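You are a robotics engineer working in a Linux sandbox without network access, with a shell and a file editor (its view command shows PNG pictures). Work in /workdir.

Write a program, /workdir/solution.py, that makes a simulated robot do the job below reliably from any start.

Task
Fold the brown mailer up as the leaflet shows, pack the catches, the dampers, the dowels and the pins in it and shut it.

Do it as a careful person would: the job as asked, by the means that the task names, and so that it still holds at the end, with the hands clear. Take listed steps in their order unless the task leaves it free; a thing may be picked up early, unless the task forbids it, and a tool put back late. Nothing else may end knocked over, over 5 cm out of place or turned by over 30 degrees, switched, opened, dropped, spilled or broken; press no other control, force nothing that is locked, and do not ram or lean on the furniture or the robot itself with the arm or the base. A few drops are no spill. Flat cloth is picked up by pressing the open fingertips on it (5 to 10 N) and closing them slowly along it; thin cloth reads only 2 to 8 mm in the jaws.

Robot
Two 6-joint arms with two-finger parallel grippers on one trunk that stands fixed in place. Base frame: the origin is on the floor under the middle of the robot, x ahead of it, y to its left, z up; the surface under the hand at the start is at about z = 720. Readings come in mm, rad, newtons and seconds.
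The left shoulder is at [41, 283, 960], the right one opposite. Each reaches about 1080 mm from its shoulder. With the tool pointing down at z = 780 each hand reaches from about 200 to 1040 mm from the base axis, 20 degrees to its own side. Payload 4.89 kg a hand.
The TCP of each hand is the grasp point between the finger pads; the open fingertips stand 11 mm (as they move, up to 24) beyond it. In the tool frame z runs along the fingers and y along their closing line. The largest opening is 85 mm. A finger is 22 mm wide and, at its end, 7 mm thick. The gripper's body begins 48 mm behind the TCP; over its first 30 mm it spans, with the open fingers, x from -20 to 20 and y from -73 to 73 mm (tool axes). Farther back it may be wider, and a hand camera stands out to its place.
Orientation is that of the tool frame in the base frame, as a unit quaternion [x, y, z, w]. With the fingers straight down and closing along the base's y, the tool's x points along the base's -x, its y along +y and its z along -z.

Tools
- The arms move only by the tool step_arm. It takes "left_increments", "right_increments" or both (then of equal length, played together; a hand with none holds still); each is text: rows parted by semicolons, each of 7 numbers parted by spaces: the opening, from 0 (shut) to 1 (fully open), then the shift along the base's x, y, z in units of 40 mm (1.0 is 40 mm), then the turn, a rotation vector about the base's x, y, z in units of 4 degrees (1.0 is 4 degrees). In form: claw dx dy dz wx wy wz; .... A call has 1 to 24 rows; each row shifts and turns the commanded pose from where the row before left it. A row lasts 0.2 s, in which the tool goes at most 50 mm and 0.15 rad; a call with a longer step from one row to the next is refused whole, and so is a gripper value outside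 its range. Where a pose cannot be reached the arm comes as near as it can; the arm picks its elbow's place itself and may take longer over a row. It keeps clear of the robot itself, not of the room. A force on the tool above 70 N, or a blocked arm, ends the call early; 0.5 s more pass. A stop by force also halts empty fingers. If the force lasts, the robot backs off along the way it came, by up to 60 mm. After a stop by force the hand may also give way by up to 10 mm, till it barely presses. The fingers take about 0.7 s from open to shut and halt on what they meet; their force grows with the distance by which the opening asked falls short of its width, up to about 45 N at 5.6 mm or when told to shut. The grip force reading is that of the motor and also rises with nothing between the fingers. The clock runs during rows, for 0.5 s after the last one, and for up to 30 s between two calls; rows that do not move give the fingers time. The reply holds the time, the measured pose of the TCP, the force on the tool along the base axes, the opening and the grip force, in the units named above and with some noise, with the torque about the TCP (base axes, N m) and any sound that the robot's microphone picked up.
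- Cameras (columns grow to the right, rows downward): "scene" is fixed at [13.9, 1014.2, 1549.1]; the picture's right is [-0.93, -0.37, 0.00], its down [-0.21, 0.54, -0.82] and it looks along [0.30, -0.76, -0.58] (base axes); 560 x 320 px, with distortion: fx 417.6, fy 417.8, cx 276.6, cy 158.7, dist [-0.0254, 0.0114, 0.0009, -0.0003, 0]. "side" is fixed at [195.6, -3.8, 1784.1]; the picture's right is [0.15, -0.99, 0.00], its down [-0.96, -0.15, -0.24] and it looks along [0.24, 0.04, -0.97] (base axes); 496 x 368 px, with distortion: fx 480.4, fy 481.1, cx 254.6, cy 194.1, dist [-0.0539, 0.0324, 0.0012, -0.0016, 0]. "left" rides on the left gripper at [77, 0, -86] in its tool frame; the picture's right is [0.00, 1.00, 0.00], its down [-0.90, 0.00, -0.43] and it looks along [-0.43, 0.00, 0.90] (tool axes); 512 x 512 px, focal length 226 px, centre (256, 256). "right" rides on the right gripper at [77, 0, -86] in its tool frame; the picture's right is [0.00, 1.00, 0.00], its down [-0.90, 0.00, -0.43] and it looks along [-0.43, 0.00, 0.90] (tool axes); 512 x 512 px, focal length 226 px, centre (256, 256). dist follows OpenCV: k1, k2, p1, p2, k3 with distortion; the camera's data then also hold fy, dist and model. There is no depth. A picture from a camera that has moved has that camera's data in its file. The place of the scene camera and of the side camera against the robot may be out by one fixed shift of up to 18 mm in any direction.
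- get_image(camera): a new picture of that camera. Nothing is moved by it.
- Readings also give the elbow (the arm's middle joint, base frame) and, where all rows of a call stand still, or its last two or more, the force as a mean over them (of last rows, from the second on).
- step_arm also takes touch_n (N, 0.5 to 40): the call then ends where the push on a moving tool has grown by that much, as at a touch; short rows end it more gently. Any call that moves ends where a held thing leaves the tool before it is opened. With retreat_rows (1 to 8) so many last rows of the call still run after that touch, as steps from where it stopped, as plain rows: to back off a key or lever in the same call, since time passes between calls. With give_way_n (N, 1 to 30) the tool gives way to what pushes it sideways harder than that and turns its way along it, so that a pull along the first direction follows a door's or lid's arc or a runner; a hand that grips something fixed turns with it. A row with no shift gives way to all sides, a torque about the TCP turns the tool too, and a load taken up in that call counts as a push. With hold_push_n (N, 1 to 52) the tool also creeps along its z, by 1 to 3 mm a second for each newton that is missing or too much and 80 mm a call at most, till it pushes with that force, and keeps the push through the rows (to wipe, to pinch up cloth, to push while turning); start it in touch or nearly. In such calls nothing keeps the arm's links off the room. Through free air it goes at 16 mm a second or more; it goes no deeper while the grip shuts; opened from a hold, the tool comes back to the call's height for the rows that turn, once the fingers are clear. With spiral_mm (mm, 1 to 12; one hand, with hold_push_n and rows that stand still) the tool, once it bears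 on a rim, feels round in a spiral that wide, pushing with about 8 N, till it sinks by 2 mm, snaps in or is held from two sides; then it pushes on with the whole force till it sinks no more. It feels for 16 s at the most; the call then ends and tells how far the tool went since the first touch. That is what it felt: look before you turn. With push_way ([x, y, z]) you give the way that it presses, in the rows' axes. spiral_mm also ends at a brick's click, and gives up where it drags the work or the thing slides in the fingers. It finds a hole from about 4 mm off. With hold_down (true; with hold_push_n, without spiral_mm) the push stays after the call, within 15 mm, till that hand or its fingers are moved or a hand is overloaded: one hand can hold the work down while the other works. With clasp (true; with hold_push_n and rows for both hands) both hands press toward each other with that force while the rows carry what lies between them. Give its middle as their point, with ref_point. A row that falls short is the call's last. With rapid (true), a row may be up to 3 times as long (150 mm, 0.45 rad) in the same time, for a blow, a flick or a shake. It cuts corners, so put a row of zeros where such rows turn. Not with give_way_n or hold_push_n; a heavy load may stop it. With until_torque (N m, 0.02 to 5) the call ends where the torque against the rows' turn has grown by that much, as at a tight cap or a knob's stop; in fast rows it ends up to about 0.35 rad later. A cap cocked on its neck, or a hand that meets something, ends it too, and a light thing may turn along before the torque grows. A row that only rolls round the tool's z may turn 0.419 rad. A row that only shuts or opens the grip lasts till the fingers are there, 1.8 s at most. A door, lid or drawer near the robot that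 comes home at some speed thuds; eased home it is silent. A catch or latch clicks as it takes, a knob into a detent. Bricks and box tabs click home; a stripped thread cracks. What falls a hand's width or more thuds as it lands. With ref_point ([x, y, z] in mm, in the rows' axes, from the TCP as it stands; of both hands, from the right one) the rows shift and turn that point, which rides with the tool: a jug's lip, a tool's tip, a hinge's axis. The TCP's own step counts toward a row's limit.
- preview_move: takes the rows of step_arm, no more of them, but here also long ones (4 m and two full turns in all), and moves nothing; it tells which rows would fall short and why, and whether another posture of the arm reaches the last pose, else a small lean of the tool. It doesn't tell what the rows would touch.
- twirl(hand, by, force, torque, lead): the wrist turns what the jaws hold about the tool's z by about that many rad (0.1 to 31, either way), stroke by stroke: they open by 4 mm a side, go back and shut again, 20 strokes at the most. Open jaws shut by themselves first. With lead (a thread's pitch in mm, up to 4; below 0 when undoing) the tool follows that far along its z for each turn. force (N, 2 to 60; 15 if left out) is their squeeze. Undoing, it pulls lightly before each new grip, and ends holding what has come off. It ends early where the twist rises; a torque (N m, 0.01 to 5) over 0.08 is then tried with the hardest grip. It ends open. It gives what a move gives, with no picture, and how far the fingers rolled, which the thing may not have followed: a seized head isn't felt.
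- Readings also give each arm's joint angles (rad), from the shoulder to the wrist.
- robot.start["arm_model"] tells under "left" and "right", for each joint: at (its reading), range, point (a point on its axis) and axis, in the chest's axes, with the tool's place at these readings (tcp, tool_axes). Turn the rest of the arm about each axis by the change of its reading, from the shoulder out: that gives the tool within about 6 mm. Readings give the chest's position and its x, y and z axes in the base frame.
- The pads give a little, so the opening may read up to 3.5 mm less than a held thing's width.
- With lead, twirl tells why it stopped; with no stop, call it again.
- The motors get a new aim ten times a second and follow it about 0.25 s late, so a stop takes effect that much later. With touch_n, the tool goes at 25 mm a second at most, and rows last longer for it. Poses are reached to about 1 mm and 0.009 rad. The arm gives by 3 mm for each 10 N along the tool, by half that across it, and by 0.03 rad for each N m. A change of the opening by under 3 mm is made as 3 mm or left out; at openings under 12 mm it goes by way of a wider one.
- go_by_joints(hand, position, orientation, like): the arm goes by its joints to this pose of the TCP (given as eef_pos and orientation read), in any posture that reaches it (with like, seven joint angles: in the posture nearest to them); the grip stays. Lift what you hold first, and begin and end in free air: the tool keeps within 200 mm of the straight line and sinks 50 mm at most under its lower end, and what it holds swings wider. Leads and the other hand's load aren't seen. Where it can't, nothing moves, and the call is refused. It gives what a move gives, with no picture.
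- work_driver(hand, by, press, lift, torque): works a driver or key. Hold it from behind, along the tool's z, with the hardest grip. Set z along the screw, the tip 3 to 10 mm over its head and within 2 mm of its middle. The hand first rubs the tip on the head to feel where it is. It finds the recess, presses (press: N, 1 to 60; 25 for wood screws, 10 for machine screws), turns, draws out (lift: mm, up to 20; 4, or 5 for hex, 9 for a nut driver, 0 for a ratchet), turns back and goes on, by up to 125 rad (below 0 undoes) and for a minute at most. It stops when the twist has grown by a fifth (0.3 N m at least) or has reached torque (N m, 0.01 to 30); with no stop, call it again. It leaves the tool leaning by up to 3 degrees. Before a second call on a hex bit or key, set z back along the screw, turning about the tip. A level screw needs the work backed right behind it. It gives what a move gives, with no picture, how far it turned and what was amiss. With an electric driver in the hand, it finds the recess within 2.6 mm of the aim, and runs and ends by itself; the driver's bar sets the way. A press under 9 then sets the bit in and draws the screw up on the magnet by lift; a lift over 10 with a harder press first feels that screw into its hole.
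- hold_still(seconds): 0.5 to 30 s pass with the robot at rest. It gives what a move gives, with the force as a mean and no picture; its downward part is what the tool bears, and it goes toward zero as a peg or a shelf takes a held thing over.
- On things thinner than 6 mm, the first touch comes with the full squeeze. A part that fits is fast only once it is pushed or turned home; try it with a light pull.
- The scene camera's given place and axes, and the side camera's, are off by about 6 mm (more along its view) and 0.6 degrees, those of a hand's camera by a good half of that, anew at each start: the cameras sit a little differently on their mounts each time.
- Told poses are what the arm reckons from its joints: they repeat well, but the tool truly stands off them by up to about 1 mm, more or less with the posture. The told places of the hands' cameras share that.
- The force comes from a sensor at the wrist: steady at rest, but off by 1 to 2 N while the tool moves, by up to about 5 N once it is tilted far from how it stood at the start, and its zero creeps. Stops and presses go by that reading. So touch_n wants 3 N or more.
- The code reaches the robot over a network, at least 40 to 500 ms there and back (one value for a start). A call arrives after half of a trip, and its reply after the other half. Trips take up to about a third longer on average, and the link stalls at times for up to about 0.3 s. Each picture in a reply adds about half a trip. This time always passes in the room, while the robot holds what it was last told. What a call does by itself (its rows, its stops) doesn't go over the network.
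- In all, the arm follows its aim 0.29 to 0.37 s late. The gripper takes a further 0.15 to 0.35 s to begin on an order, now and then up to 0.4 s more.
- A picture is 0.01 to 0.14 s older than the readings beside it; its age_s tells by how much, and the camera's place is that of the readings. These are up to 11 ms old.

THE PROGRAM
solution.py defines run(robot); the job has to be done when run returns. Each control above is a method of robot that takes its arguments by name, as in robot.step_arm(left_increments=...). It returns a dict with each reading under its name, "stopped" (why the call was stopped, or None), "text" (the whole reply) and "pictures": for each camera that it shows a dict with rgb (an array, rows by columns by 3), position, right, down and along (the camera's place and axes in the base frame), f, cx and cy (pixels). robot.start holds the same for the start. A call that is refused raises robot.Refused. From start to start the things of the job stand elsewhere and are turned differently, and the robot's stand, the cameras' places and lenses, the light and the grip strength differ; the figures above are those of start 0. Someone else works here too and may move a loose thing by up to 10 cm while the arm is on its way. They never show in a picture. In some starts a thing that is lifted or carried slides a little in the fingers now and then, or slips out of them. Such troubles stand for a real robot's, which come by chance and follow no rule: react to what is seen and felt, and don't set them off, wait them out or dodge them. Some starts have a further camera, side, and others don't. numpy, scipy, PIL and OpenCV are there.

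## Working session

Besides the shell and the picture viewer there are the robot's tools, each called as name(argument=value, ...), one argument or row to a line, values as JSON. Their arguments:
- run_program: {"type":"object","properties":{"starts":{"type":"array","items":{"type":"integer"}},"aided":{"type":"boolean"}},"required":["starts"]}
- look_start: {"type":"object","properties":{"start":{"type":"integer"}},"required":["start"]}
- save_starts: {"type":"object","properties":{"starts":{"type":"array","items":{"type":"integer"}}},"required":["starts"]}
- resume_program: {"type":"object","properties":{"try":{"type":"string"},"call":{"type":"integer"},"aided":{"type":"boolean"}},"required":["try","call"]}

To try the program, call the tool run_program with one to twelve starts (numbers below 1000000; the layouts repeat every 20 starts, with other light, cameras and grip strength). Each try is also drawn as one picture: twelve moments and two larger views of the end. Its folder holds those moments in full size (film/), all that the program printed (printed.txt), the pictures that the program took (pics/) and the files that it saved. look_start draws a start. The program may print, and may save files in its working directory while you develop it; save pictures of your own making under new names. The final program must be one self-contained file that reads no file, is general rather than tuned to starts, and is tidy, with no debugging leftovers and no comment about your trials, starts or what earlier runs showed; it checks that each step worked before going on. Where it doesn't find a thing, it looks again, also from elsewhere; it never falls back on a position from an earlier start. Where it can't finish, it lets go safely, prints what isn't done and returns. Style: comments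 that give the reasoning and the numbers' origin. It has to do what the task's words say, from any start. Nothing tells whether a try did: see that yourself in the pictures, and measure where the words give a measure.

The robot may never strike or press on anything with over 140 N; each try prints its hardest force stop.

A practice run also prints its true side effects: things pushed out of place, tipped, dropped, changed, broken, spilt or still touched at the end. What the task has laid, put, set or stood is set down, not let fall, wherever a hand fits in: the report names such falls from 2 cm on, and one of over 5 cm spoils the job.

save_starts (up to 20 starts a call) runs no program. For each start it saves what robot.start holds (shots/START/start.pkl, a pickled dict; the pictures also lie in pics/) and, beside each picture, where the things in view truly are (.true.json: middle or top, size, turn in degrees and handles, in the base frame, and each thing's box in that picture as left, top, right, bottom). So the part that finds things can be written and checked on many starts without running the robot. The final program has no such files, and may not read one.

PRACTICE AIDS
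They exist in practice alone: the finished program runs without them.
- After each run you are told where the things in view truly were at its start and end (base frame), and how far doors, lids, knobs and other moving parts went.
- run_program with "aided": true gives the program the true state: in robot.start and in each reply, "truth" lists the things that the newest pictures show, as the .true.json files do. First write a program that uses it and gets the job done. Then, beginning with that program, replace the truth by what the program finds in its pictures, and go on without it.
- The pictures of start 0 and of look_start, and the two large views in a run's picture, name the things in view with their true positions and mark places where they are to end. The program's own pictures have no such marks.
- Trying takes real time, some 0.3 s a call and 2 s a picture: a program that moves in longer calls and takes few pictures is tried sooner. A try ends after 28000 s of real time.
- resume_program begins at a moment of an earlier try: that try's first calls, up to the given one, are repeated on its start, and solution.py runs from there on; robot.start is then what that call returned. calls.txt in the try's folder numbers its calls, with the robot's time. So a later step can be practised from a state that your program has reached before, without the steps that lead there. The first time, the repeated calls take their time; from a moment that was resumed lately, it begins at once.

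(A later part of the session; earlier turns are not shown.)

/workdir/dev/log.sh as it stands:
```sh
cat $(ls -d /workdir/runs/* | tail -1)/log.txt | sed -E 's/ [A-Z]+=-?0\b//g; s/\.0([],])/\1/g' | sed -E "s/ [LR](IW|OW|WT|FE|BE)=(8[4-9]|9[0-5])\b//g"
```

```bash
cd /workdir; cat src/c_lay.py; cat src/z_dev.py src/mk.py src/log.sh
```

```text
# ---------------------------------------------------------------- the scene, and laying the blank ready

HULL = flat(cv2.convexHull(np.vstack(MAILER.outlines(dict(x=0, y=0, yaw=0)))[:, :2].astype('f4'))[:, 0])
HUB = vec(0, 45, 0)           # the middle of the smallest circle round the blank
PLACE = dict(x=8, y=8, yaw=4)


def distances(places, outlines):
    """How far each place lies outside the nearest of these outlines."""
    outlines = [outline[:, :2].astype('f4') for outline in outlines]
    return vec(*(min(-cv2.pointPolygonTest(outline, (x, y), True) for outline in outlines) for x, y in places))


class Scene:
    """What is known of the table, the mailer and the cartons."""

    def __init__(self, robot):
        self.rig = Rig(robot)
        self.left, self.right = self.hands = self.rig.hands
        self.cartons, self.packed = make_cartons(), set()
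        self.state = self.table = self.bench = self.stand = self.holder = None

    @property
    def box(self): return Frame(**self.state)

    def overlook(self, x, y, turn, lean=0, z=320):
        """Pictures from high above, with the cameras turned outward by this much. The leaflet is 265 high."""
        for hand in self.hands:
            here = hand.aim(BASE)
            hand.to(BASE, (*here[:2], max(here[2], 290)), speed=220)
            hand.to(BASE, (x, -hand.side * y, z), 180 + hand.side * turn, (0, -hand.side * lean), 85, END, 220).wait()
        self.rig.run()
        return self.rig.shoot()

    def survey(self):
        """Find everything. The blank also serves to calibrate the cameras, seen with them turned three ways."""
        shots = []
        for x, y in ((0, 0), (-60, 90), (70, -40)):
            shots += self.overlook(450 + x, 220 + y, 0) + self.overlook(560 + x, 190 + y, -90, 20, 300)
            shots += self.overlook(640 + x, 220 + y, 90)
            state = search_mailer(shots[-6:], dict(x=540, y=0, yaw=0), 260, 180)
            self.state, tally = fit(MAILER, state, PLACE, shots, [s.card for s in shots], (12, 7, 4, 3, 3), calibrate=True)
            self.table = Table(shots)
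            missing = [c.name for c in self.cartons if not c.find(shots, self.table.places(6))]
            missing += ['mailer'] * (agreement(tally) < .7) + ['leaflet'] * (not self.table.found)
            trace(self, 'survey', tally, shots); print(self.left.mount, self.right.mount, self.table.front, self.table.left, self.table.right, vec(*self.table.dbg[1].values()), missing)  #D
            if not missing:
                return self.choose_bench()
        raise Snag('cannot find the ' + ', '.join(missing))

    def choose_bench(self):
        """The blank is folded between the arms, lid away from the robot, its front edge 25 mm onto the table.

        Low, leaning hands clear the chest from x = 275 on (the floor's middle at 384), and easily from 430 on."""
        nearest = max(self.table.front + 134, 384)

        def cost(place):
            x, y = place
            gap = self.table.gap(Frame(x, y, -90).out(HULL)).min()
            return 5 * max(0, 16 - gap) + .1 * abs(y) + .3 * abs(x - max(nearest, 430))

        x, y = min(lattice(nearest, nearest + 50, -80, 80, 5), key=cost)
        # With its lid up the mailer needs less room behind, and then stands at the easy distance.
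        self.bench, self.stand = Frame(x, y, -90), Frame(max(x, 430), y, -90)
        print('bench', x, y, self.table.gap(self.bench.out(HULL)).min())  #D

    def review(self):
        """Find the flat blank and the cartons anew: any of them may have been moved."""
        shots = []
        for x, y, turn in ((190, 250, 90), (130, 220, 0), (330, 330, 90)):
            shots += self.overlook(max(self.table.front + x, 450), y, turn)
            state = search_mailer(shots, self.state, 140, 60)
            state, tally = fit(MAILER, state, PLACE, shots, [s.card for s in shots])
            missing = [c.name for c in self.cartons if not c.find(shots, self.table.places(6))]
            trace(self, 'review', tally, shots, state)  #D
            if agreement(tally) > .7:
                self.state = state
                if not missing:
                    return
        raise Snag('cannot find the ' + ', '.join(missing or ['mailer']))

    # ------------------------------------------------------------ cartons

    def hand_for(self, place): return self.left if place[1] > self.bench.origin[1] else self.right

    def fits(self, hand, frame, spin, lean, place=(0, 0, 8)):
        """Can the open hand stand at a carton like this, clear of the leaflet and of the robot itself?"""
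        R = frame.R @ attitude(spin, *polar(lean, spin))
        tip = frame.out(place)
        middles, radii = zip(*balls(sum(hand_rods(85), []), tip - 16 * R[:, 2], R))
        return hand.can_reach(tip, R) and (self.table.gap(np.array(middles)) > radii).all()

    @staticmethod
    def grip_frame(carton):
        """The carton's frame, turned so that a hand with spin -90 has its camera on the robot's side."""
        return Frame(carton.state['x'], carton.state['y'], 180 + carton.state['yaw'] % 180)

    def spot(self, carton):
        """Look at a carton from straight above, where its coloured sides don't show, till it is seen lying there."""
        for _ in range(4):
            frame = self.grip_frame(carton)
            hand = self.hand_for(frame.origin)
            lean = next((lean for lean in (0, -15, -30, 15) if self.fits(hand, frame, -90, lean, (0, 77 + 2 * lean, 130))), 0)
            self.travel(hand, frame, (0, 77 + 2 * lean, 130), -90, (0, -lean), 85).settle()
            near = self.table.places(5)
            near = near[np.linalg.norm(near - frame.origin[:2], axis=1) < 160]
            if not carton.find(self.rig.shoot(hand), near):
                x = self.table.front + 150
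                need(any(carton.find(self.overlook(max(x, 450), y, turn), self.table.places(6))
                         for y, turn in ((300, 90), (330, 0), (180, 0))), 'cannot find the ' + carton.name)
            elif math.dist(frame.origin, carton.frame.origin) < 20:
                trace_carton(self, carton)  #D
                return hand
        raise Snag('the %s will not lie still' % carton.name)

    def travel(self, hand, frame, place, spin, lean, w):
        """Go over everything to a place: the upright lid is 215 high, and the leaflet 265."""
        hand.point = vec(*END)
        here, there = hand.aim(BASE), BASE.into(frame.out(place))
        if math.dist(here[:2], there[:2]) > 130:
            hand.to(BASE, (*here[:2], max(here[2], 290)), speed=220)
            hand.to(frame, (*place[:2], 290), spin, lean, w, speed=220)
        return hand.to(frame, place, spin, lean, w)

    def take(self, hand, carton, lean):
        """Grip a carton by its ends, the fingertips 10 mm down its sides, and lift it over the others."""
        frame = self.grip_frame(carton)
        hand.to(frame, (0, 0, 60), -90, (0, -lean), min(carton.length + 20, 85), (0, 0, reach(carton.length)))
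        hand.to(frame, (0, 0, 28), speed=80).settle()
        hand.to(frame, (0, 0, 8), speed=15).wait().run(touch_n=8)
        if hand.at(frame)[2] < 10:
            # 6 mm short of the width gives the full squeeze.
            hand.wait(5, carton.length - 7).run()
            print('grip', carton.name, hand.width, self.rig.last[hand.name + '_grasp_force'])  #D
            if self.holds(hand, carton):
                hand.to(frame, (0, 0, 36), speed=60)
                return True
            hand.wait(4, 85).settle()
        hand.to(frame, (0, 0, 100))
        return False

    @staticmethod
    def holds(hand, carton): return abs(hand.width - carton.length) < 3.6

    def carry(self, hand, carton):
        """Run the path with a carton in the hand, and tell whether it is still there."""
        try:
            hand.wait().run(carrying=True)
        except Snag:
            if self.holds(hand, carton) and 'left the tool' not in str(self.rig.last['stopped']):
                raise
        if self.holds(hand, carton):
            return True
        hand.by(BASE, (0, 0, 70)).run()
        return False

    def keep_free(self, path):
        """Outlines that the blank sweeps on its way, and those in which the hands work low or round the upright lid."""
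        outlines = [frame.out(HULL) for frame in path]
        # The blank goes 74 mm toward the robot while its back wall is folded.
        outlines += [self.bench.out(HULL), self.bench.out(HULL - (0, 74, 0)), self.stand.out(HULL)]
        return outlines + [self.stand.out(flat(rectangle(-340, 340, -70, 40))),
                           self.stand.out(flat([(-255, 0), (255, 0), (255, 110), (190, 175), (-190, 175), (-255, 110)]))]

    def in_the_way(self, carton, outlines):
        frame = self.grip_frame(carton)
        # No carton reaches farther than 40 mm from its middle.
        return (distances([frame.origin[:2]], outlines)[0] < 50
                or not self.fits(self.hand_for(frame.origin), frame, -90, 15))

    def park(self, carton, outlines):
        """Set a carton down on the nearest free place from which it can be packed."""
        hand = self.spot(carton)
        start = self.grip_frame(carton)
        lean = next((lean for lean in (0, 15, -15, -30) if self.fits(hand, start, -90, lean)), 0)
        places = self.table.places(20, 75)
        for other in self.cartons:
            if other is not carton:
                places = places[np.linalg.norm(places - other.frame.origin[:2], axis=1) > 110]
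        places = sorted(places[distances(places, outlines) > 65], key=lambda place: math.dist(place, start.origin[:2]))
        goals = (Frame(x, y, -90) for x, y in places if self.hand_for((x, y)) is hand)
        goal = next((goal for goal in goals if self.table.gap(np.linspace(start.origin, goal.origin, 9)[2:]).min() > 70
                     and all(self.fits(hand, goal, -90, angle) for angle in (lean, 20))), None)
        need(goal, 'no free place for the ' + carton.name)
        print('park', carton.name, start.origin[:2], goal.origin[:2], lean)  #D
        if self.take(hand, carton, lean) and self.carry(hand.to(goal, (0, 0, 36), -90, (0, -lean)), carton):
            hand.to(goal, (0, 0, 18), speed=40).run(carrying=True)
            hand.to(goal, (0, 0, 7.5), speed=10).wait().run(touch_n=6)
            hand.wait(4, min(carton.length + 16, 85)).settle().by(BASE, (0, 0, 80))
            carton.state = dict(x=goal.origin[0], y=goal.origin[1], yaw=goal.yaw)

    # ------------------------------------------------------------ sliding the blank

    def plan_slide(self):
        """Frames that take the blank to the bench, drawn toward the robot wherever the leaflet is in the way."""
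        start, goal = self.box, self.bench
        turn, shift = wrap(goal.yaw - start.yaw), goal.out(HUB) - start.out(HUB)
        n = math.ceil(max(abs(turn) / 3, np.linalg.norm(shift) / 10))
        gap = min(14, *(self.table.gap(frame.out(HULL)).min() - 1 for frame in (start, goal)))

        def frame(k, pull):
            yaw = start.yaw + turn * k / n
            return Frame(*(start.out(HUB) + shift * k / n - turn_z(yaw) @ HUB)[:2] - (pull, 0), yaw)

        pulls = [next(pull for pull in range(0, 400, 2) if self.table.gap(frame(k, pull).out(HULL)).min() >= gap)
                 for k in range(n + 1)]
        return [frame(k, pull) for k, pull in enumerate(pulls)]

    @staticmethod
    def nook(hand, frame, corner, play):
        """Where a shut, upright finger stands between an ear and a side wall; the hands take opposite corners.

        Its camera points outward. At the board's height it is 22 by 18 mm, rounded by 3."""
        a, b = abs(sin(frame.yaw)), abs(cos(frame.yaw))
        return -hand.side * vec(*corner) * (144.5 + 8 * a + 6 * b + 3 + play, 55 + 8 * b + 6 * a + 3 + play)

    def stroke(self, path, corner):
        """The part of the path that the hands can do in these corners without crossing or leaving the table."""
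        for k, frame in enumerate(path):
            left, right = tips = [frame.out((*self.nook(hand, frame, corner, 8), 0)) for hand in self.hands]
            if (left[1] - right[1] < 110 or min(left[0], right[0]) < self.table.front + 8
                    or not all(hand.can_reach(tip, attitude(180, 0, 0)) for hand, tip in zip(self.hands, tips))):
                return path[:k]
        return path

    def slide(self, path):
        """Cage the blank between two fingertips, with play so that it isn't squeezed, and move it along."""
        corner = max(((1, 1), (1, -1), (-1, 1), (-1, -1)), key=lambda corner: len(self.stroke(path, corner)))
        path = self.stroke(path, corner)
        print('stroke', corner, len(path), path and vec(*path[-1].origin[:2], path[-1].yaw))  #D
        need(len(path) > 1, 'cannot get at the blank')

        def both(frame, play, heights, **how):
            for hand, z in zip(self.hands, heights):
                hand.to(frame, (*self.nook(hand, frame, corner, play), z), **how)

        start = path[0]
        for hand in self.hands:
            self.travel(hand, start, (*self.nook(hand, start, corner, 7), 70), 180 + 90 * hand.side - start.yaw, (0, 0), 0).wait()
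        self.rig.run()
        shots = self.rig.shoot()
        self.state, tally = fit(MAILER, self.state, PLACE, shots, [s.card for s in shots])
        trace(self, 'cage', tally, shots)  #D
        if agreement(tally) < .6 or math.dist(self.box.origin, start.origin) > 8:
            return
        # Feel for the table: a fingertip 2 mm over it would ride up on the board.
        start = self.box
        both(start, 7, (20, 20), speed=80)
        both(start, 7, (5, 5), speed=25)
        both(start, 7, (-2, -2), speed=5)
        self.left.wait(), self.right.rest()
        heights = [hand.at(start)[2] + .4 for hand in self.hands]
        print('table', vec(*heights))  #D
        if max(heights) < 2.6:
            both(start, 7, heights, steps=1)
            both(start, 1.5, heights, steps=2)
            for before, frame in zip(path, path[1:]):
                both(frame, 1.5, heights, steps=math.ceil(math.dist(before.origin, frame.origin) / 14))
            both(path[-1], 5, heights, steps=2)
        for hand in self.hands:
            hand.by(BASE, (0, 0, 40), speed=80)
        self.rig.run()

    def lay_out(self):
        """Bring the blank to the bench, and first the cartons out of its way."""
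        for _ in range(12):
            ready = math.dist(self.box.origin, self.bench.origin) < 8 and abs(wrap(self.box.yaw + 90)) < 4
            path = [self.box] if ready else self.plan_slide()
            outlines = self.keep_free(path)
            blocking = [carton for carton in self.cartons if self.in_the_way(carton, outlines)]
            if ready and not blocking:
                return
            # The farthest goes first, and so leaves the nearer places to the others.
            for carton in sorted(blocking, key=lambda carton: -abs(carton.state['y'])):
                self.park(carton, outlines)
            if not blocking:
                self.slide(path)
            self.review()
        raise Snag('the blank does not come to its place')

# ================================================================ DEV
import pickle, base64, zlib, time, traceback
_log = open('log.txt', 'w')
def print(*a):
    _log.write(' '.join(('%.1f' % x if isinstance(x, float) else str(x)) for x in a) + '\n'); _log.flush()
np.set_printoptions(suppress=True, precision=1, linewidth=200)
CALLS = [0]; SEEN = {}; NEW = set(); AIDED = [False]; NPIC = [0]
class Spy:
    def __init__(self, robot): self.robot = robot; self.start = robot.start; self.Refused = robot.Refused
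    def step_arm(self, **k): CALLS[0] += 1; NEW.clear(); return self.robot.step_arm(**k)
    def get_image(self, **k):
        CALLS[0] += 1; r = self.robot.get_image(**k); t = r.get('truth') or []
        for x in (t['things'] if isinstance(t, dict) else t): SEEN[x['name']] = x; NEW.add(x['name']); AIDED[0] = True
        return r
def note(r):
    odd = [l for l in r['text'].split('\n') if l and not l.startswith(('t:', 'left_', 'right_', 'chest', 'left joints', 'right joints', 'stops so'))]
    if odd: print('NOTE #%d' % CALLS[0], str(odd)[:200])
def short(n): return ''.join(w[0] for w in n.replace('brown mailer ', '').split()).upper()
def abbr(k): return k[0].upper() + k[1] if isinstance(k, str) else 'LR'[k[1] > 0] + ''.join(w[0] for w in k[0].split())
def true_pose():
    a = []; b = []
    for (n, k), p in TRUTHPTS.items():
        t = SEEN.get(('brown mailer ' + n).strip())
        if t and t['name'] in NEW and ((n, k) == ('', 'centre') or k == 'pivot' and n.endswith(('outer wall', 'front wall', 'back wall')) or FLAT[0]):
            q = t['handles'][0] if k == 'h' else t[k]; a.append(complex(*p)); b.append(complex(*q[:2]))
    m = SEEN.get('brown mailer')
    if len(a) < 3: return m and m['name'] in NEW and (*m['centre'][:2], m['yaw'])
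    a = np.array(a); b = np.array(b); r = ((b - b.mean()) * np.conj(a - a.mean())).sum(); r /= abs(r); o = b.mean() - r * a.mean()
    return o.real, o.imag, np.degrees(np.angle(r))
FLAT = [True]
def trace(job, tag, tally, shots, state=None):
    q = state or job.state; FLAT[0] = not any(v for k, v in q.items() if k not in ('x', 'y', 'yaw'))
    t = true_pose() if AIDED[0] else None
    err = t and vec(*Frame(*t).into(Frame(**q).origin)[:2], wrap(q['yaw'] - t[2]))
    est = ' '.join('%s%.0f' % (abbr(k), v) for k, v in q.items() if k not in ('x', 'y', 'yaw') and v and v != 90)
    tru = ' '.join('%s%.0f' % (short(n), SEEN[n]['now']) for n in sorted(NEW) if abs(SEEN[n].get('now', 0)) > 1.5 and abs(SEEN[n]['now'] - 90) > 2.5)
    print('#%d' % CALLS[0], tag, vec(q['x'], q['y'], q['yaw']), 'ag %.2f' % agreement(tally), '' if err is None else err, est, tru and '| ' + tru)
    ims = []
    for sh in shots[-4:]:
        im = sh.rgb.copy(); im[~sh.seen] = im[~sh.seen] * .7 + (0, 0, 40)
        for o in MAILER.outlines(q): cv2.polylines(im, [np.round(16 * np.clip(sh.project(o), -2000, 2000)).astype('i4')], True, (0, 255, 255), 1, cv2.LINE_AA, 4)
        ims.append(im[:400])
    cv2.imwrite('fit_%03d.jpg' % CALLS[0], np.hstack(ims)[:, :, ::-1])
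    pickle.dump((q, [(sh.hand.name, sh.hand.mount, sh.hand.grey, sh.position, sh.axes, sh.f, cv2.imencode('.png', sh.rgb)[1], np.packbits(sh.seen)) for sh in shots], {n: SEEN[n] for n in NEW}), open('fit_%03d.pkl' % CALLS[0], 'wb'))
def trace_carton(job, c):
    t = SEEN.get(c.name) if c.name in NEW else None
    print('#%d' % CALLS[0], c.name, vec(c.state['x'], c.state['y'], c.state['yaw']), 'q %.2f %.2f' % c.quality, vec(*c.frame.into(t['centre']), wrap(t['yaw'] - c.state['yaw']), t['tilt']) if t else '')
def rep(h, X, tag=''):
    print(h.name[0], tag, 'off', h.at(X) - h.aim(X), 'F', h.force(X), 'w', h.width)
def dump(o):
    if isinstance(o, (Hand, Frame, Table, Carton)): return (type(o).__name__, {k: dump(v) for k, v in vars(o).items() if k not in ('rig', 'label', 'probes')})
    return o
def checkpoint(job, i, name):
    print('== %d' % i, name, 'at call', CALLS[0])
    d = {k: dump(v) for k, v in vars(job).items() if k not in ('rig', 'left', 'right', 'hands', 'cartons', 'holder')}
    pickle.dump((CALLS[0], d, [dump(h) for h in job.hands], [c.state for c in job.cartons], job.holder and job.holder.name), open('cp_%d.pkl' % i, 'wb'))
def restore(job):
    if not RESUME: return 0
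    def make(o):
        if isinstance(o, tuple) and o and o[0] in ('Frame', 'Table'):
            x = object.__new__(globals()[o[0]]); vars(x).update({k: make(v) for k, v in o[1].items()}); return x
        return o
    CALLS[0], d, hands, cs, holder = pickle.loads(zlib.decompress(base64.b64decode(RESUME[1])))
    vars(job).update({k: make(v) for k, v in d.items()})
    for h, (_, v) in zip(job.hands, hands): vars(h).update(v)
    for c, s in zip(job.cartons, cs): c.state = s
    job.holder = holder and getattr(job, holder)
    return RESUME[0]
# mk.py [final] | [from RUN STAGE] [to STAGE]
import sys,glob,pickle,base64,zlib,re,py_compile
a=sys.argv[1:]; P='/workdir/src/'
s=''.join(open(f).read() for f in sorted(glob.glob(P+'[a-e]_*.py')))
if 'final' in a: s=''.join(l for l in s.splitlines(True) if not l.rstrip().endswith('#D'))
else:
    s+=open(P+'z_dev.py').read()+'TRUTHPTS = %r\n'%{k:tuple(map(float,v.round(1))) for k,v in pickle.load(open('/workdir/dev/truthpts.pkl','rb')).items()}
    r=None
    if 'from' in a:
        run,i=a[a.index('from')+1:][:2]; d=sorted(glob.glob('/workdir/runs/%s*'%run))[-1]; raw=open(d+'/cp_%s.pkl'%i,'rb').read()
        r=(int(i),base64.b64encode(zlib.compress(raw))); print('resume',d.split('/')[-1],'call',pickle.loads(raw)[0])
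    s+='RESUME = %r\nSTOP = %d\n'%(r,int(a[a.index('to')+1]) if 'to' in a else 99)
open('/workdir/solution.py','w').write(s); py_compile.compile('/workdir/solution.py',doraise=True)
# log.sh [RUN-prefix] : logs of the last (or given) run
r=${1:-$(ls /workdir/runs | tail -1 | cut -d_ -f1)}
for d in /workdir/runs/${r}*; do echo "--- $(basename $d)"; sed -E 's/\.0?([], ])/\1/g; s/  +/ /g; s/\[ /[/g' $d/log.txt; done
```

```bash
cd /workdir; cat dev/ops.py
```

```text
BALL = 3.0
TIP = (0, 0, 24 - BALL)
BOARD = 2.7


def polar(r, a): return vec(r * cos(a), r * sin(a))


def press(hand, X, x, y, spin, lean, newtons=18):
    """Hold the card down with the shut fingertips."""
    hand.to(X, (x, y, 22), spin, lean, w=0, off=TIP).wait(3).run().tare()
    hand.to(X, (x, y, 12), speed=25).to(X, (x, y, 5), speed=6).wait(2).run()
    for _ in range(5):
        f = hand.force(X)
        if abs(f[2] - newtons) < 3 and np.hypot(*f[:2]) < 2.5:
            break
        step = vec(f[0] / 6, f[1] / 6, (f[2] - newtons) / 3) if f[2] > 2 else vec(0, 0, -4)
        hand.by(X, step, speed=6).wait(2).run()
    rep(hand, X, 'press')


def front_edge(x, back, front):
    """The front wall's edge while the back wall lies flat and the two creases stand at these angles."""
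    y, z = (54, BOARD / 2) + polar(108, 180 - back) + polar(55, 180 - back - front)
    return vec(x, y, z)


def lift_front(rig, X):
    H, P = rig.left, rig.right
    x, w = 25, 60
    H.to(X, (x - 10, 72, 80), -180, (-30, 0), w=0, off=TIP)
    P.to(X, (x, -117, 80), 0, (0, -4), w=w, off=(0, w / 2 + BALL, reach(w) - BALL)).run()
    press(H, X, x - 10, 72, -180, (-30, 0), 20)
    P.to(X, (x, -117, 9)).wait(3).run().tare()
    P.to(X, (x, -117, 1.8), speed=5).wait(2).run(); rep(P, X)
    z = P.at(X)[2] - 1
    for y in np.arange(-113.5, -103, .7):
        P.to(X, (x, y, z), speed=5).wait(2).run()
        if P.force(X)[1] < -7: break
    rep(P, X); rep(H, X); last = 0
    for a in (2, 6, 12, 18, 25):
        for b in np.linspace(last, a, 7)[1:]:
            inward = y + 109 + np.interp(b, [2, 20], [0, 5])
            P.to(X, front_edge(x, b, min(.45 * b, 9)) + (0, inward * cos(1.2 * b), z - .5 - inward * sin(1.2 * b)), lean=(0, -np.interp(b, [.5, 6], [4, 34])), speed=12, rate=15)
        P.wait(2).run(); rep(P, X, a); peek(rig, '', ('right',)); last = a
    P.to(X, (x, -130, 30), speed=40).wait(2).run(); peek(rig, 'rel', ('right',)); rep(H, X)


def fold_back(rig, X, hinge_y):
    H, P = rig.left, rig.right
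    x, w = 25, 50
    P.to(X, (x, -122, 14), 0, (0, -34), w=w, off=(0, w / 2, reach(w) - 12), speed=60)
    for b in np.arange(4, 55.1, 3):
        P.to(X, front_edge(x, b, 3), speed=50)
    P.to(X, front_edge(x, 55, 0), lean=(0, -35), off=(0, w / 2 - BOARD / 2, 24 - 63), speed=40)
    P.to(X, front_edge(x, 55, 0), w=14, off=(0, 7 - BOARD / 2, 24 - 63), steps=4).wait(2)
    P.to(X, front_edge(x, 55, 0), w=0, off=(0, 0, 24 - 63), steps=2).wait(4).run()
    rep(P, X, 'pinch'); peek(rig, '', ('right',))
    H.by(X, (0, 0, 12), speed=30).by(X, (-80, 40, 40)).to(X, (-300, 0, 200), -90, (0, 0)).run()
    hinge = (0, 0, 124)
    P.to(X, (x, 54, 1), lean=(0, 0), off=hinge)
    P.to(X, (x, hinge_y, 1), speed=60).to(X, (x, hinge_y, .5), lean=(0, 45), rate=25).wait(2).run(); rep(P, X, 'over'); peek(rig, '', ('side', 'left'))
    P.to(X, (x, hinge_y, 1.5), lean=(0, 0)).wait(3, w=16).run(); peek(rig, 'rest', ('side', 'left'))


def fold_front(rig, X, hinge_y, X1):
    P = rig.right; x = 25
    P.to(X, (x, hinge_y, 109.5), off=(0, 0, 44), speed=60).wait(5, w=0)
    for b in np.arange(85, -1, -5):
        y, z = (hinge_y, BOARD / 2) + polar(108, 180 - b)
        P.to(X, (x, y, z), lean=(0, np.interp(b, [0, 50, 90], [-10, -40, 0])), speed=60)
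    P.wait(2).run(); rep(P, X, 'down'); peek(rig, '', ('side', 'left'))
    P.to(X1, (x, -54, 2), 0, (0, 0), speed=60)
    P.to(X1, (x, -54, .5), lean=(0, 45), rate=25).wait(2).run(); rep(P, X1, 'over'); peek(rig, '', ('side', 'left'))
    P.to(X1, (x, -54, .5), lean=(0, 0)).wait(2).run(); rep(P, X1, 'back'); peek(rig, '', ('side', 'left'))


KNOB = (0, 0, 15)


def fold_ears(rig, X, P, s):
    for t in (-1, 1):
        P.to(X, (s * 210, t * 90, 70), -90, (s * 40, 0), w=0, off=KNOB).settle().to(X, (s * 133, t * 88, 24))
        for a in np.arange(-10, 151, 10):
            u, v = polar(34, a) + polar(14, a - 90)
            P.to(X, (s * (95 + u), t * (54 - v), 24), speed=40)
        P.wait(2).run(); peek(rig, 'ear', ('side', P.name))
        P.to(X, (s * 72, t * 8, 30), speed=80).to(X, (s * 100, t * 8, 85), speed=100).to(X, (s * 200, t * 8, 85))
    P.wait(1).run(); peek(rig, 'ears', ('side', P.name))


def pinch_front(rig, X, H, s):
    H.to(X, (s * 35, -62, 95), -90 + 90 * s, (s * 15, 0), w=44, off=(0, 0, 24)).settle()
    H.to(X, (s * 35, -59, 22), speed=60).to(X, (s * 35, -54, 22), w=0, steps=5).wait(2).by(X, (0, 0, -.7)).wait(2).run(); rep(H, X, 'pinch')


def let_go(X, H, s):
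    H.off = vec(0, 0, 24)
    H.wait(4, w=36).by(X, (s * 15, -5, 80)).to(X, (s * 260, -20, 200), -90, (0, 0)).run()


def raise_side(rig, X, H, P, s):
    P.to(X, (s * 245, 0, 50), -90, (s * 45, 0), w=0, off=KNOB).settle().to(X, (s * 235, 0, 14), speed=60)
    pivot, hinge = vec(-s * 98, 0, 0), vec(0, -54, BOARD / 2)
    H.swing(X, hinge, (10, 0, 0)).swing(X, pivot, (0, -s * 7, 0)).wait(2).run()
    P.to(X, (s * 198, 0, 16), speed=60).run()
    H.wait(2).swing(X, pivot, (0, s * 7, 0), rate=10)
    for a in np.arange(15, 96, 5):
        x, z = (98, 1.35) + polar(92, a) + polar(11.3, a - 90)
        P.to(X, (s * x, 0, z), speed=50)
    P.wait(2).to(X, (s * 200, 0, 110), speed=80).run()
    H.swing(X, hinge, (-10, 0, 0)).run(); peek(rig, 'up', ('side', P.name))


def pinch_lid(rig, X, H, s, sag):
    hinge, x, w = vec(54, BOARD / 2), s * 50, 60
    at = lambda r, a, back=0: (x, *(hinge + polar(r, a) + polar(back, a - 90)))
    H.to(X, (s * 200, 60, 260), -90 + 90 * s, (0, 10), w=w, off=(0, 0, 24)).to(X, at(235, sag), lean=(0, 15)).settle()
    H.to(X, at(180, sag), speed=80).to(X, at(175, 75), speed=60).to(X, at(150, 75), w=30, steps=4).to(X, at(150, 75), w=0, steps=4).wait(3)
    H.swing(X, (0, *hinge), (15, 0, 0)).by(X, (0, 0, -1.5)).wait(2).run(); rep(H, X, 'lid')
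    peek(rig, 'lid', ('side', 'right'))


def span(X, P, s, inner, outer, steps):
    """Put the two fingertips' pad faces at these points (given for the right side)."""
    d = vec(*outer) - inner
    w, skew = np.linalg.norm(d), math.degrees(math.atan2(-d[1], d[0]))
    lean = polar(math.degrees(math.asin(-d[2] / w)), -skew)
    return P.to(X, (inner + d / 2) * (s, 1, 1), -90 - s * skew, lean * (s, 1), w=w, off=(0, 0, reach(w)), steps=steps)


def roll_side(rig, X, P, s, H=None):
    def show(tag): P.wait(2).run(); peek(rig, tag, ('side', P.name)); rep(P, X)
    y, jaw = (-16, vec(47, -56, -21)) if H else (-10, vec(56, 0, -16))
    w = np.linalg.norm(jaw)
    inner = vec(228, y, 110)
    P.to(X, (inner + jaw / 2) * (s, 1, 1), -90 - s * (50 if H else 0), w=w, off=(0, 0, reach(w)))
    span(X, P, s, inner, inner + jaw, 12).settle()
    inner = vec(228, y, 40); span(X, P, s, inner, inner + jaw, 4)
    for a in np.arange(30, 91, 4):
        x, z = (98, 1.35) + polar(114, a) + (np.interp(a, [30, 90], [14, 19]), np.interp(a, [30, 90], [-18, -26]))
        inner = vec(x, y, z); span(X, P, s, inner, inner + jaw, 3 if a == 30 else 1)
    for a in np.arange(95, 171, 5):
        x, z = (95, 56.6) + polar(np.interp(a, [90, 170], [33, 37]), a) + polar(np.interp(a, [90, 135, 170], [19, 13, 5]), a - 90)
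        inner = vec(x, y, z); span(X, P, s, inner, inner + jaw, 1)
    show('over')
    if H:
        span(X, P, s, inner, (94, -58, 45), 6).wait(2).run()
        H.swing(X, (0, 54, 1.35), (6, 0, 0)); show('corner')
        span(X, P, s, (60, -17, 42), (94, -58, 40), 6); show('deeper')
        for skew, along, z in ((50, -5, 32), (40, 1, 30), (30, 7, 30), (15, 13, 30), (0, 19, 30)):
            out, side = polar(1, -skew), polar(1, 90 - skew)
            outer = vec(99.35, -55) + along * side - (.5 + max(0, along - 11) * sin(skew) / cos(skew)) * out
            inner = outer - out * (outer[0] + 11 * sin(skew) - 74) / cos(skew)
            span(X, P, s, (*inner, z), (*outer, z), 4)
        show('square'); y = -36
    else:
        span(X, P, s, inner, (99, y, 49), 5).wait(2); show('side')
        span(X, P, s, (64, y, 42), (99, y, 40), 6); show('deeper')
        span(X, P, s, (74, y, 30), (99, y, 30), 4)
    span(X, P, s, (65, y, 12), (100, y, 12), 5)
    span(X, P, s, (65, y, 6), (100, y, 6), 3); show('low')
    span(X, P, s, (80, y, 6), (99.5, y, 6), 6); show('half')
    span(X, P, s, (91.5, y, 6), (98, y, 6), 6); show('clamp')
    P.wait(3, w=0); show('hard')


def press_top(rig, X, P, s):
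    def show(tag): P.wait(2).run(); peek(rig, tag, ('side', P.name)); rep(P, X)
    P.off = vec(0, 0, 24)
    P.wait(4, w=14); show('loose')
    P.wait(2, w=24).settle().by(X, (0, 0, 66)).to(X, (s * 94, -10, 72), w=0, lean=(0, -8)).wait(3).settle().tare().to(X, (s * 94, -10, 61), speed=20)
    P.to(X, (s * 94, -10, 51), speed=5); show('top')
    P.by(X, (0, 0, 40), speed=60); show('free')


CARTONS = {'catches': (66, 38, (-35, -18)), 'dampers': (70, 36, (-33, 24)), 'dowels': (56, 38, (40, -18)), 'pins': (52, 36, (42, 24))}


def take(hand, x, y, yaw, length):
    C = Frame(x, y, 180 + yaw % 180)
    hand.to(C, (0, 0, 110), -90, (0, -15), w=85, off=(0, 0, reach(length)), speed=250, rate=40).settle()
    hand.to(C, (0, 0, 25)).to(C, (0, 0, 8), speed=40).wait(2).wait(4, w=length - 4).run()
    print('grip', hand.width, hand.rig.last[hand.name + '_grasp_force'])
    hand.to(C, (0, 0, 90), speed=100)


def put(hand, X, x, y, length):
    u, v, _ = hand.aim(X)
    if v > -20:
        u = math.copysign(max(abs(u), 240), u)
        hand.to(X, (u, v, 90)).to(X, (u, -30, 90), -90, (0, -15))
    hand.to(X, (x, -20, 90), -90, (0, -15)).to(X, (x, y - 8, 85)).to(X, (x, y, 60), speed=60).to(X, (x, y, 19.5), speed=40).wait(2).run(); rep(hand, X, 'put')
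    hand.wait(4, w=length + 4).settle().by(X, (0, -20, 80))


def pinch_flap(rig, X, H, s):
    H.to(X, (s * 120, 40, 260), -90 + 90 * s, (s * 15, 0), w=50, off=(0, 0, 24)).to(X, (s * 40, 54, 250)).settle()
    H.to(X, (s * 10, 54, 148), speed=80).wait(6, w=0).by(X, (0, 0, -1.5)).wait(2).run(); rep(H, X, 'flap')


def fold_wing(rig, X, P, s, gap):
    def show(tag): P.wait(2).run(); peek(rig, tag, ('side', P.name)); rep(P, X)
    w, z = 40, 112
    P.to(X, (s * 200, 100, 190), -90 + 90 * s, (s * 55, 0), w=w, off=(0, 0, reach(w))).settle().to(X, (s * 120, 95, z))
    for a in np.arange(-10, 101, 10):
        x, y = (87, 54 + w / 2 + 3) + polar(30, -a) + polar(10, 90 - a)
        P.to(X, (s * x, y, z), speed=40)
        if a == 30: show('30')
    show('100')
    P.to(X, (s * 58, 49, z), speed=40); show('in')
    P.to(X, (s * 58, 42.5, z), w=26, steps=3).wait(2).to(X, (s * 58, 55.35 - max(gap, BOARD) / 2, z), w=gap, steps=5).wait(2); show('clamp')


def free_wing(X, P, s):
    P.wait(4, w=24).settle().by(X, (s * 82, 0, 57), speed=80)


def fold_flap(rig, X, P, s):
    P.to(X, (0, 85, 250), -90 + 90 * s, (s * 15, 0), w=0, off=TIP).settle().to(X, (0, 70, 197), speed=80)
    for f in np.arange(0, 113, 8):
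        y, z = (54, 161.2) + polar(36, 90 + f) + polar(BALL + BOARD / 2, f)
        P.to(X, (0, y, z), speed=30)
    P.wait(2).run(); peek(rig, 'flap', ('side', 'right')); rep(P, X)
    P.to(X, (0, 10, 240), speed=80).run(); peek(rig, 'flap rest', ('side', 'right'))


def straddle(X, P, s, lid, fold, steps):
    """Fingertips on the lid and on the tuck flap, 30 mm either side of their crease."""
    crease = (54, 56.6) + polar(104.6, 180 - lid)
    skin = BALL + BOARD / 2
    a = crease + polar(30, -lid) + polar(skin, 90 - lid)
    b = crease + polar(30, 180 - lid + fold) + polar(skin, 90 - lid + fold)
    w = np.linalg.norm(a - b) - 2 * BALL
    return P.to(X, (0, *(a + b) / 2), lean=(0, lid - fold / 2), w=w, off=(0, 0, reach(w) - BALL), steps=steps)


def close_lid(rig, X, H, P, s):
    def show(tag): P.wait(2).run(); peek(rig, tag, ('side', H.name)); rep(P, X)
    H.to(X, (-s * 200, -30, 150), -90, (-s * 40, 0), w=0, off=TIP)
    H.to(X, (-s * 96, -30, 80)).settle().tare().to(X, (-s * 96, -30, 67), speed=25).to(X, (-s * 96, -30, 57), speed=5).wait(2).run(); rep(H, X, 'hold')
    P.to(X, (s * 100, 46, 250), -90 + 90 * s, (0, 0), w=50, off=(0, 0, reach(50))).to(X, (0, 46, 215), lean=(0, 20)).settle()
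    P.to(X, (0, 46, 185), speed=60)
    straddle(X, P, s, 90, 70, 6); show('on')
    straddle(X, P, s, 85, 95, 6); show('95')
    for lid in np.arange(81, 21, -4):
        straddle(X, P, s, lid, np.interp(lid, [40, 81], [110, 97]), 1 if lid > 40 else 2)
        if lid in (61, 37, 29): show(lid)
    straddle(X, P, s, 22, 108, 2); show('in')
    P.off = vec(0, -s * (P.w / 2 + BALL), reach(P.w) - BALL)
    print(P.aim(X))
    at = lambda lid: (0, *((54, 56.6) + polar(74.6, 180 - lid) + polar(BALL + BOARD / 2, 90 - lid)))
    P.to(X, at(21), lean=(0, 0), speed=30, rate=25)
    for lid in np.arange(18, -1, -3): P.to(X, at(lid), speed=20)
    show('shut')
    P.by(X, (0, 0, -2.5), speed=5); show('press')
    P.by(X, (0, 0, 60), speed=40); show('free')
    H.by(X, (0, 0, 10), speed=30).by(X, (-s * 60, 0, 60)); P.wait(20); show('end')
```

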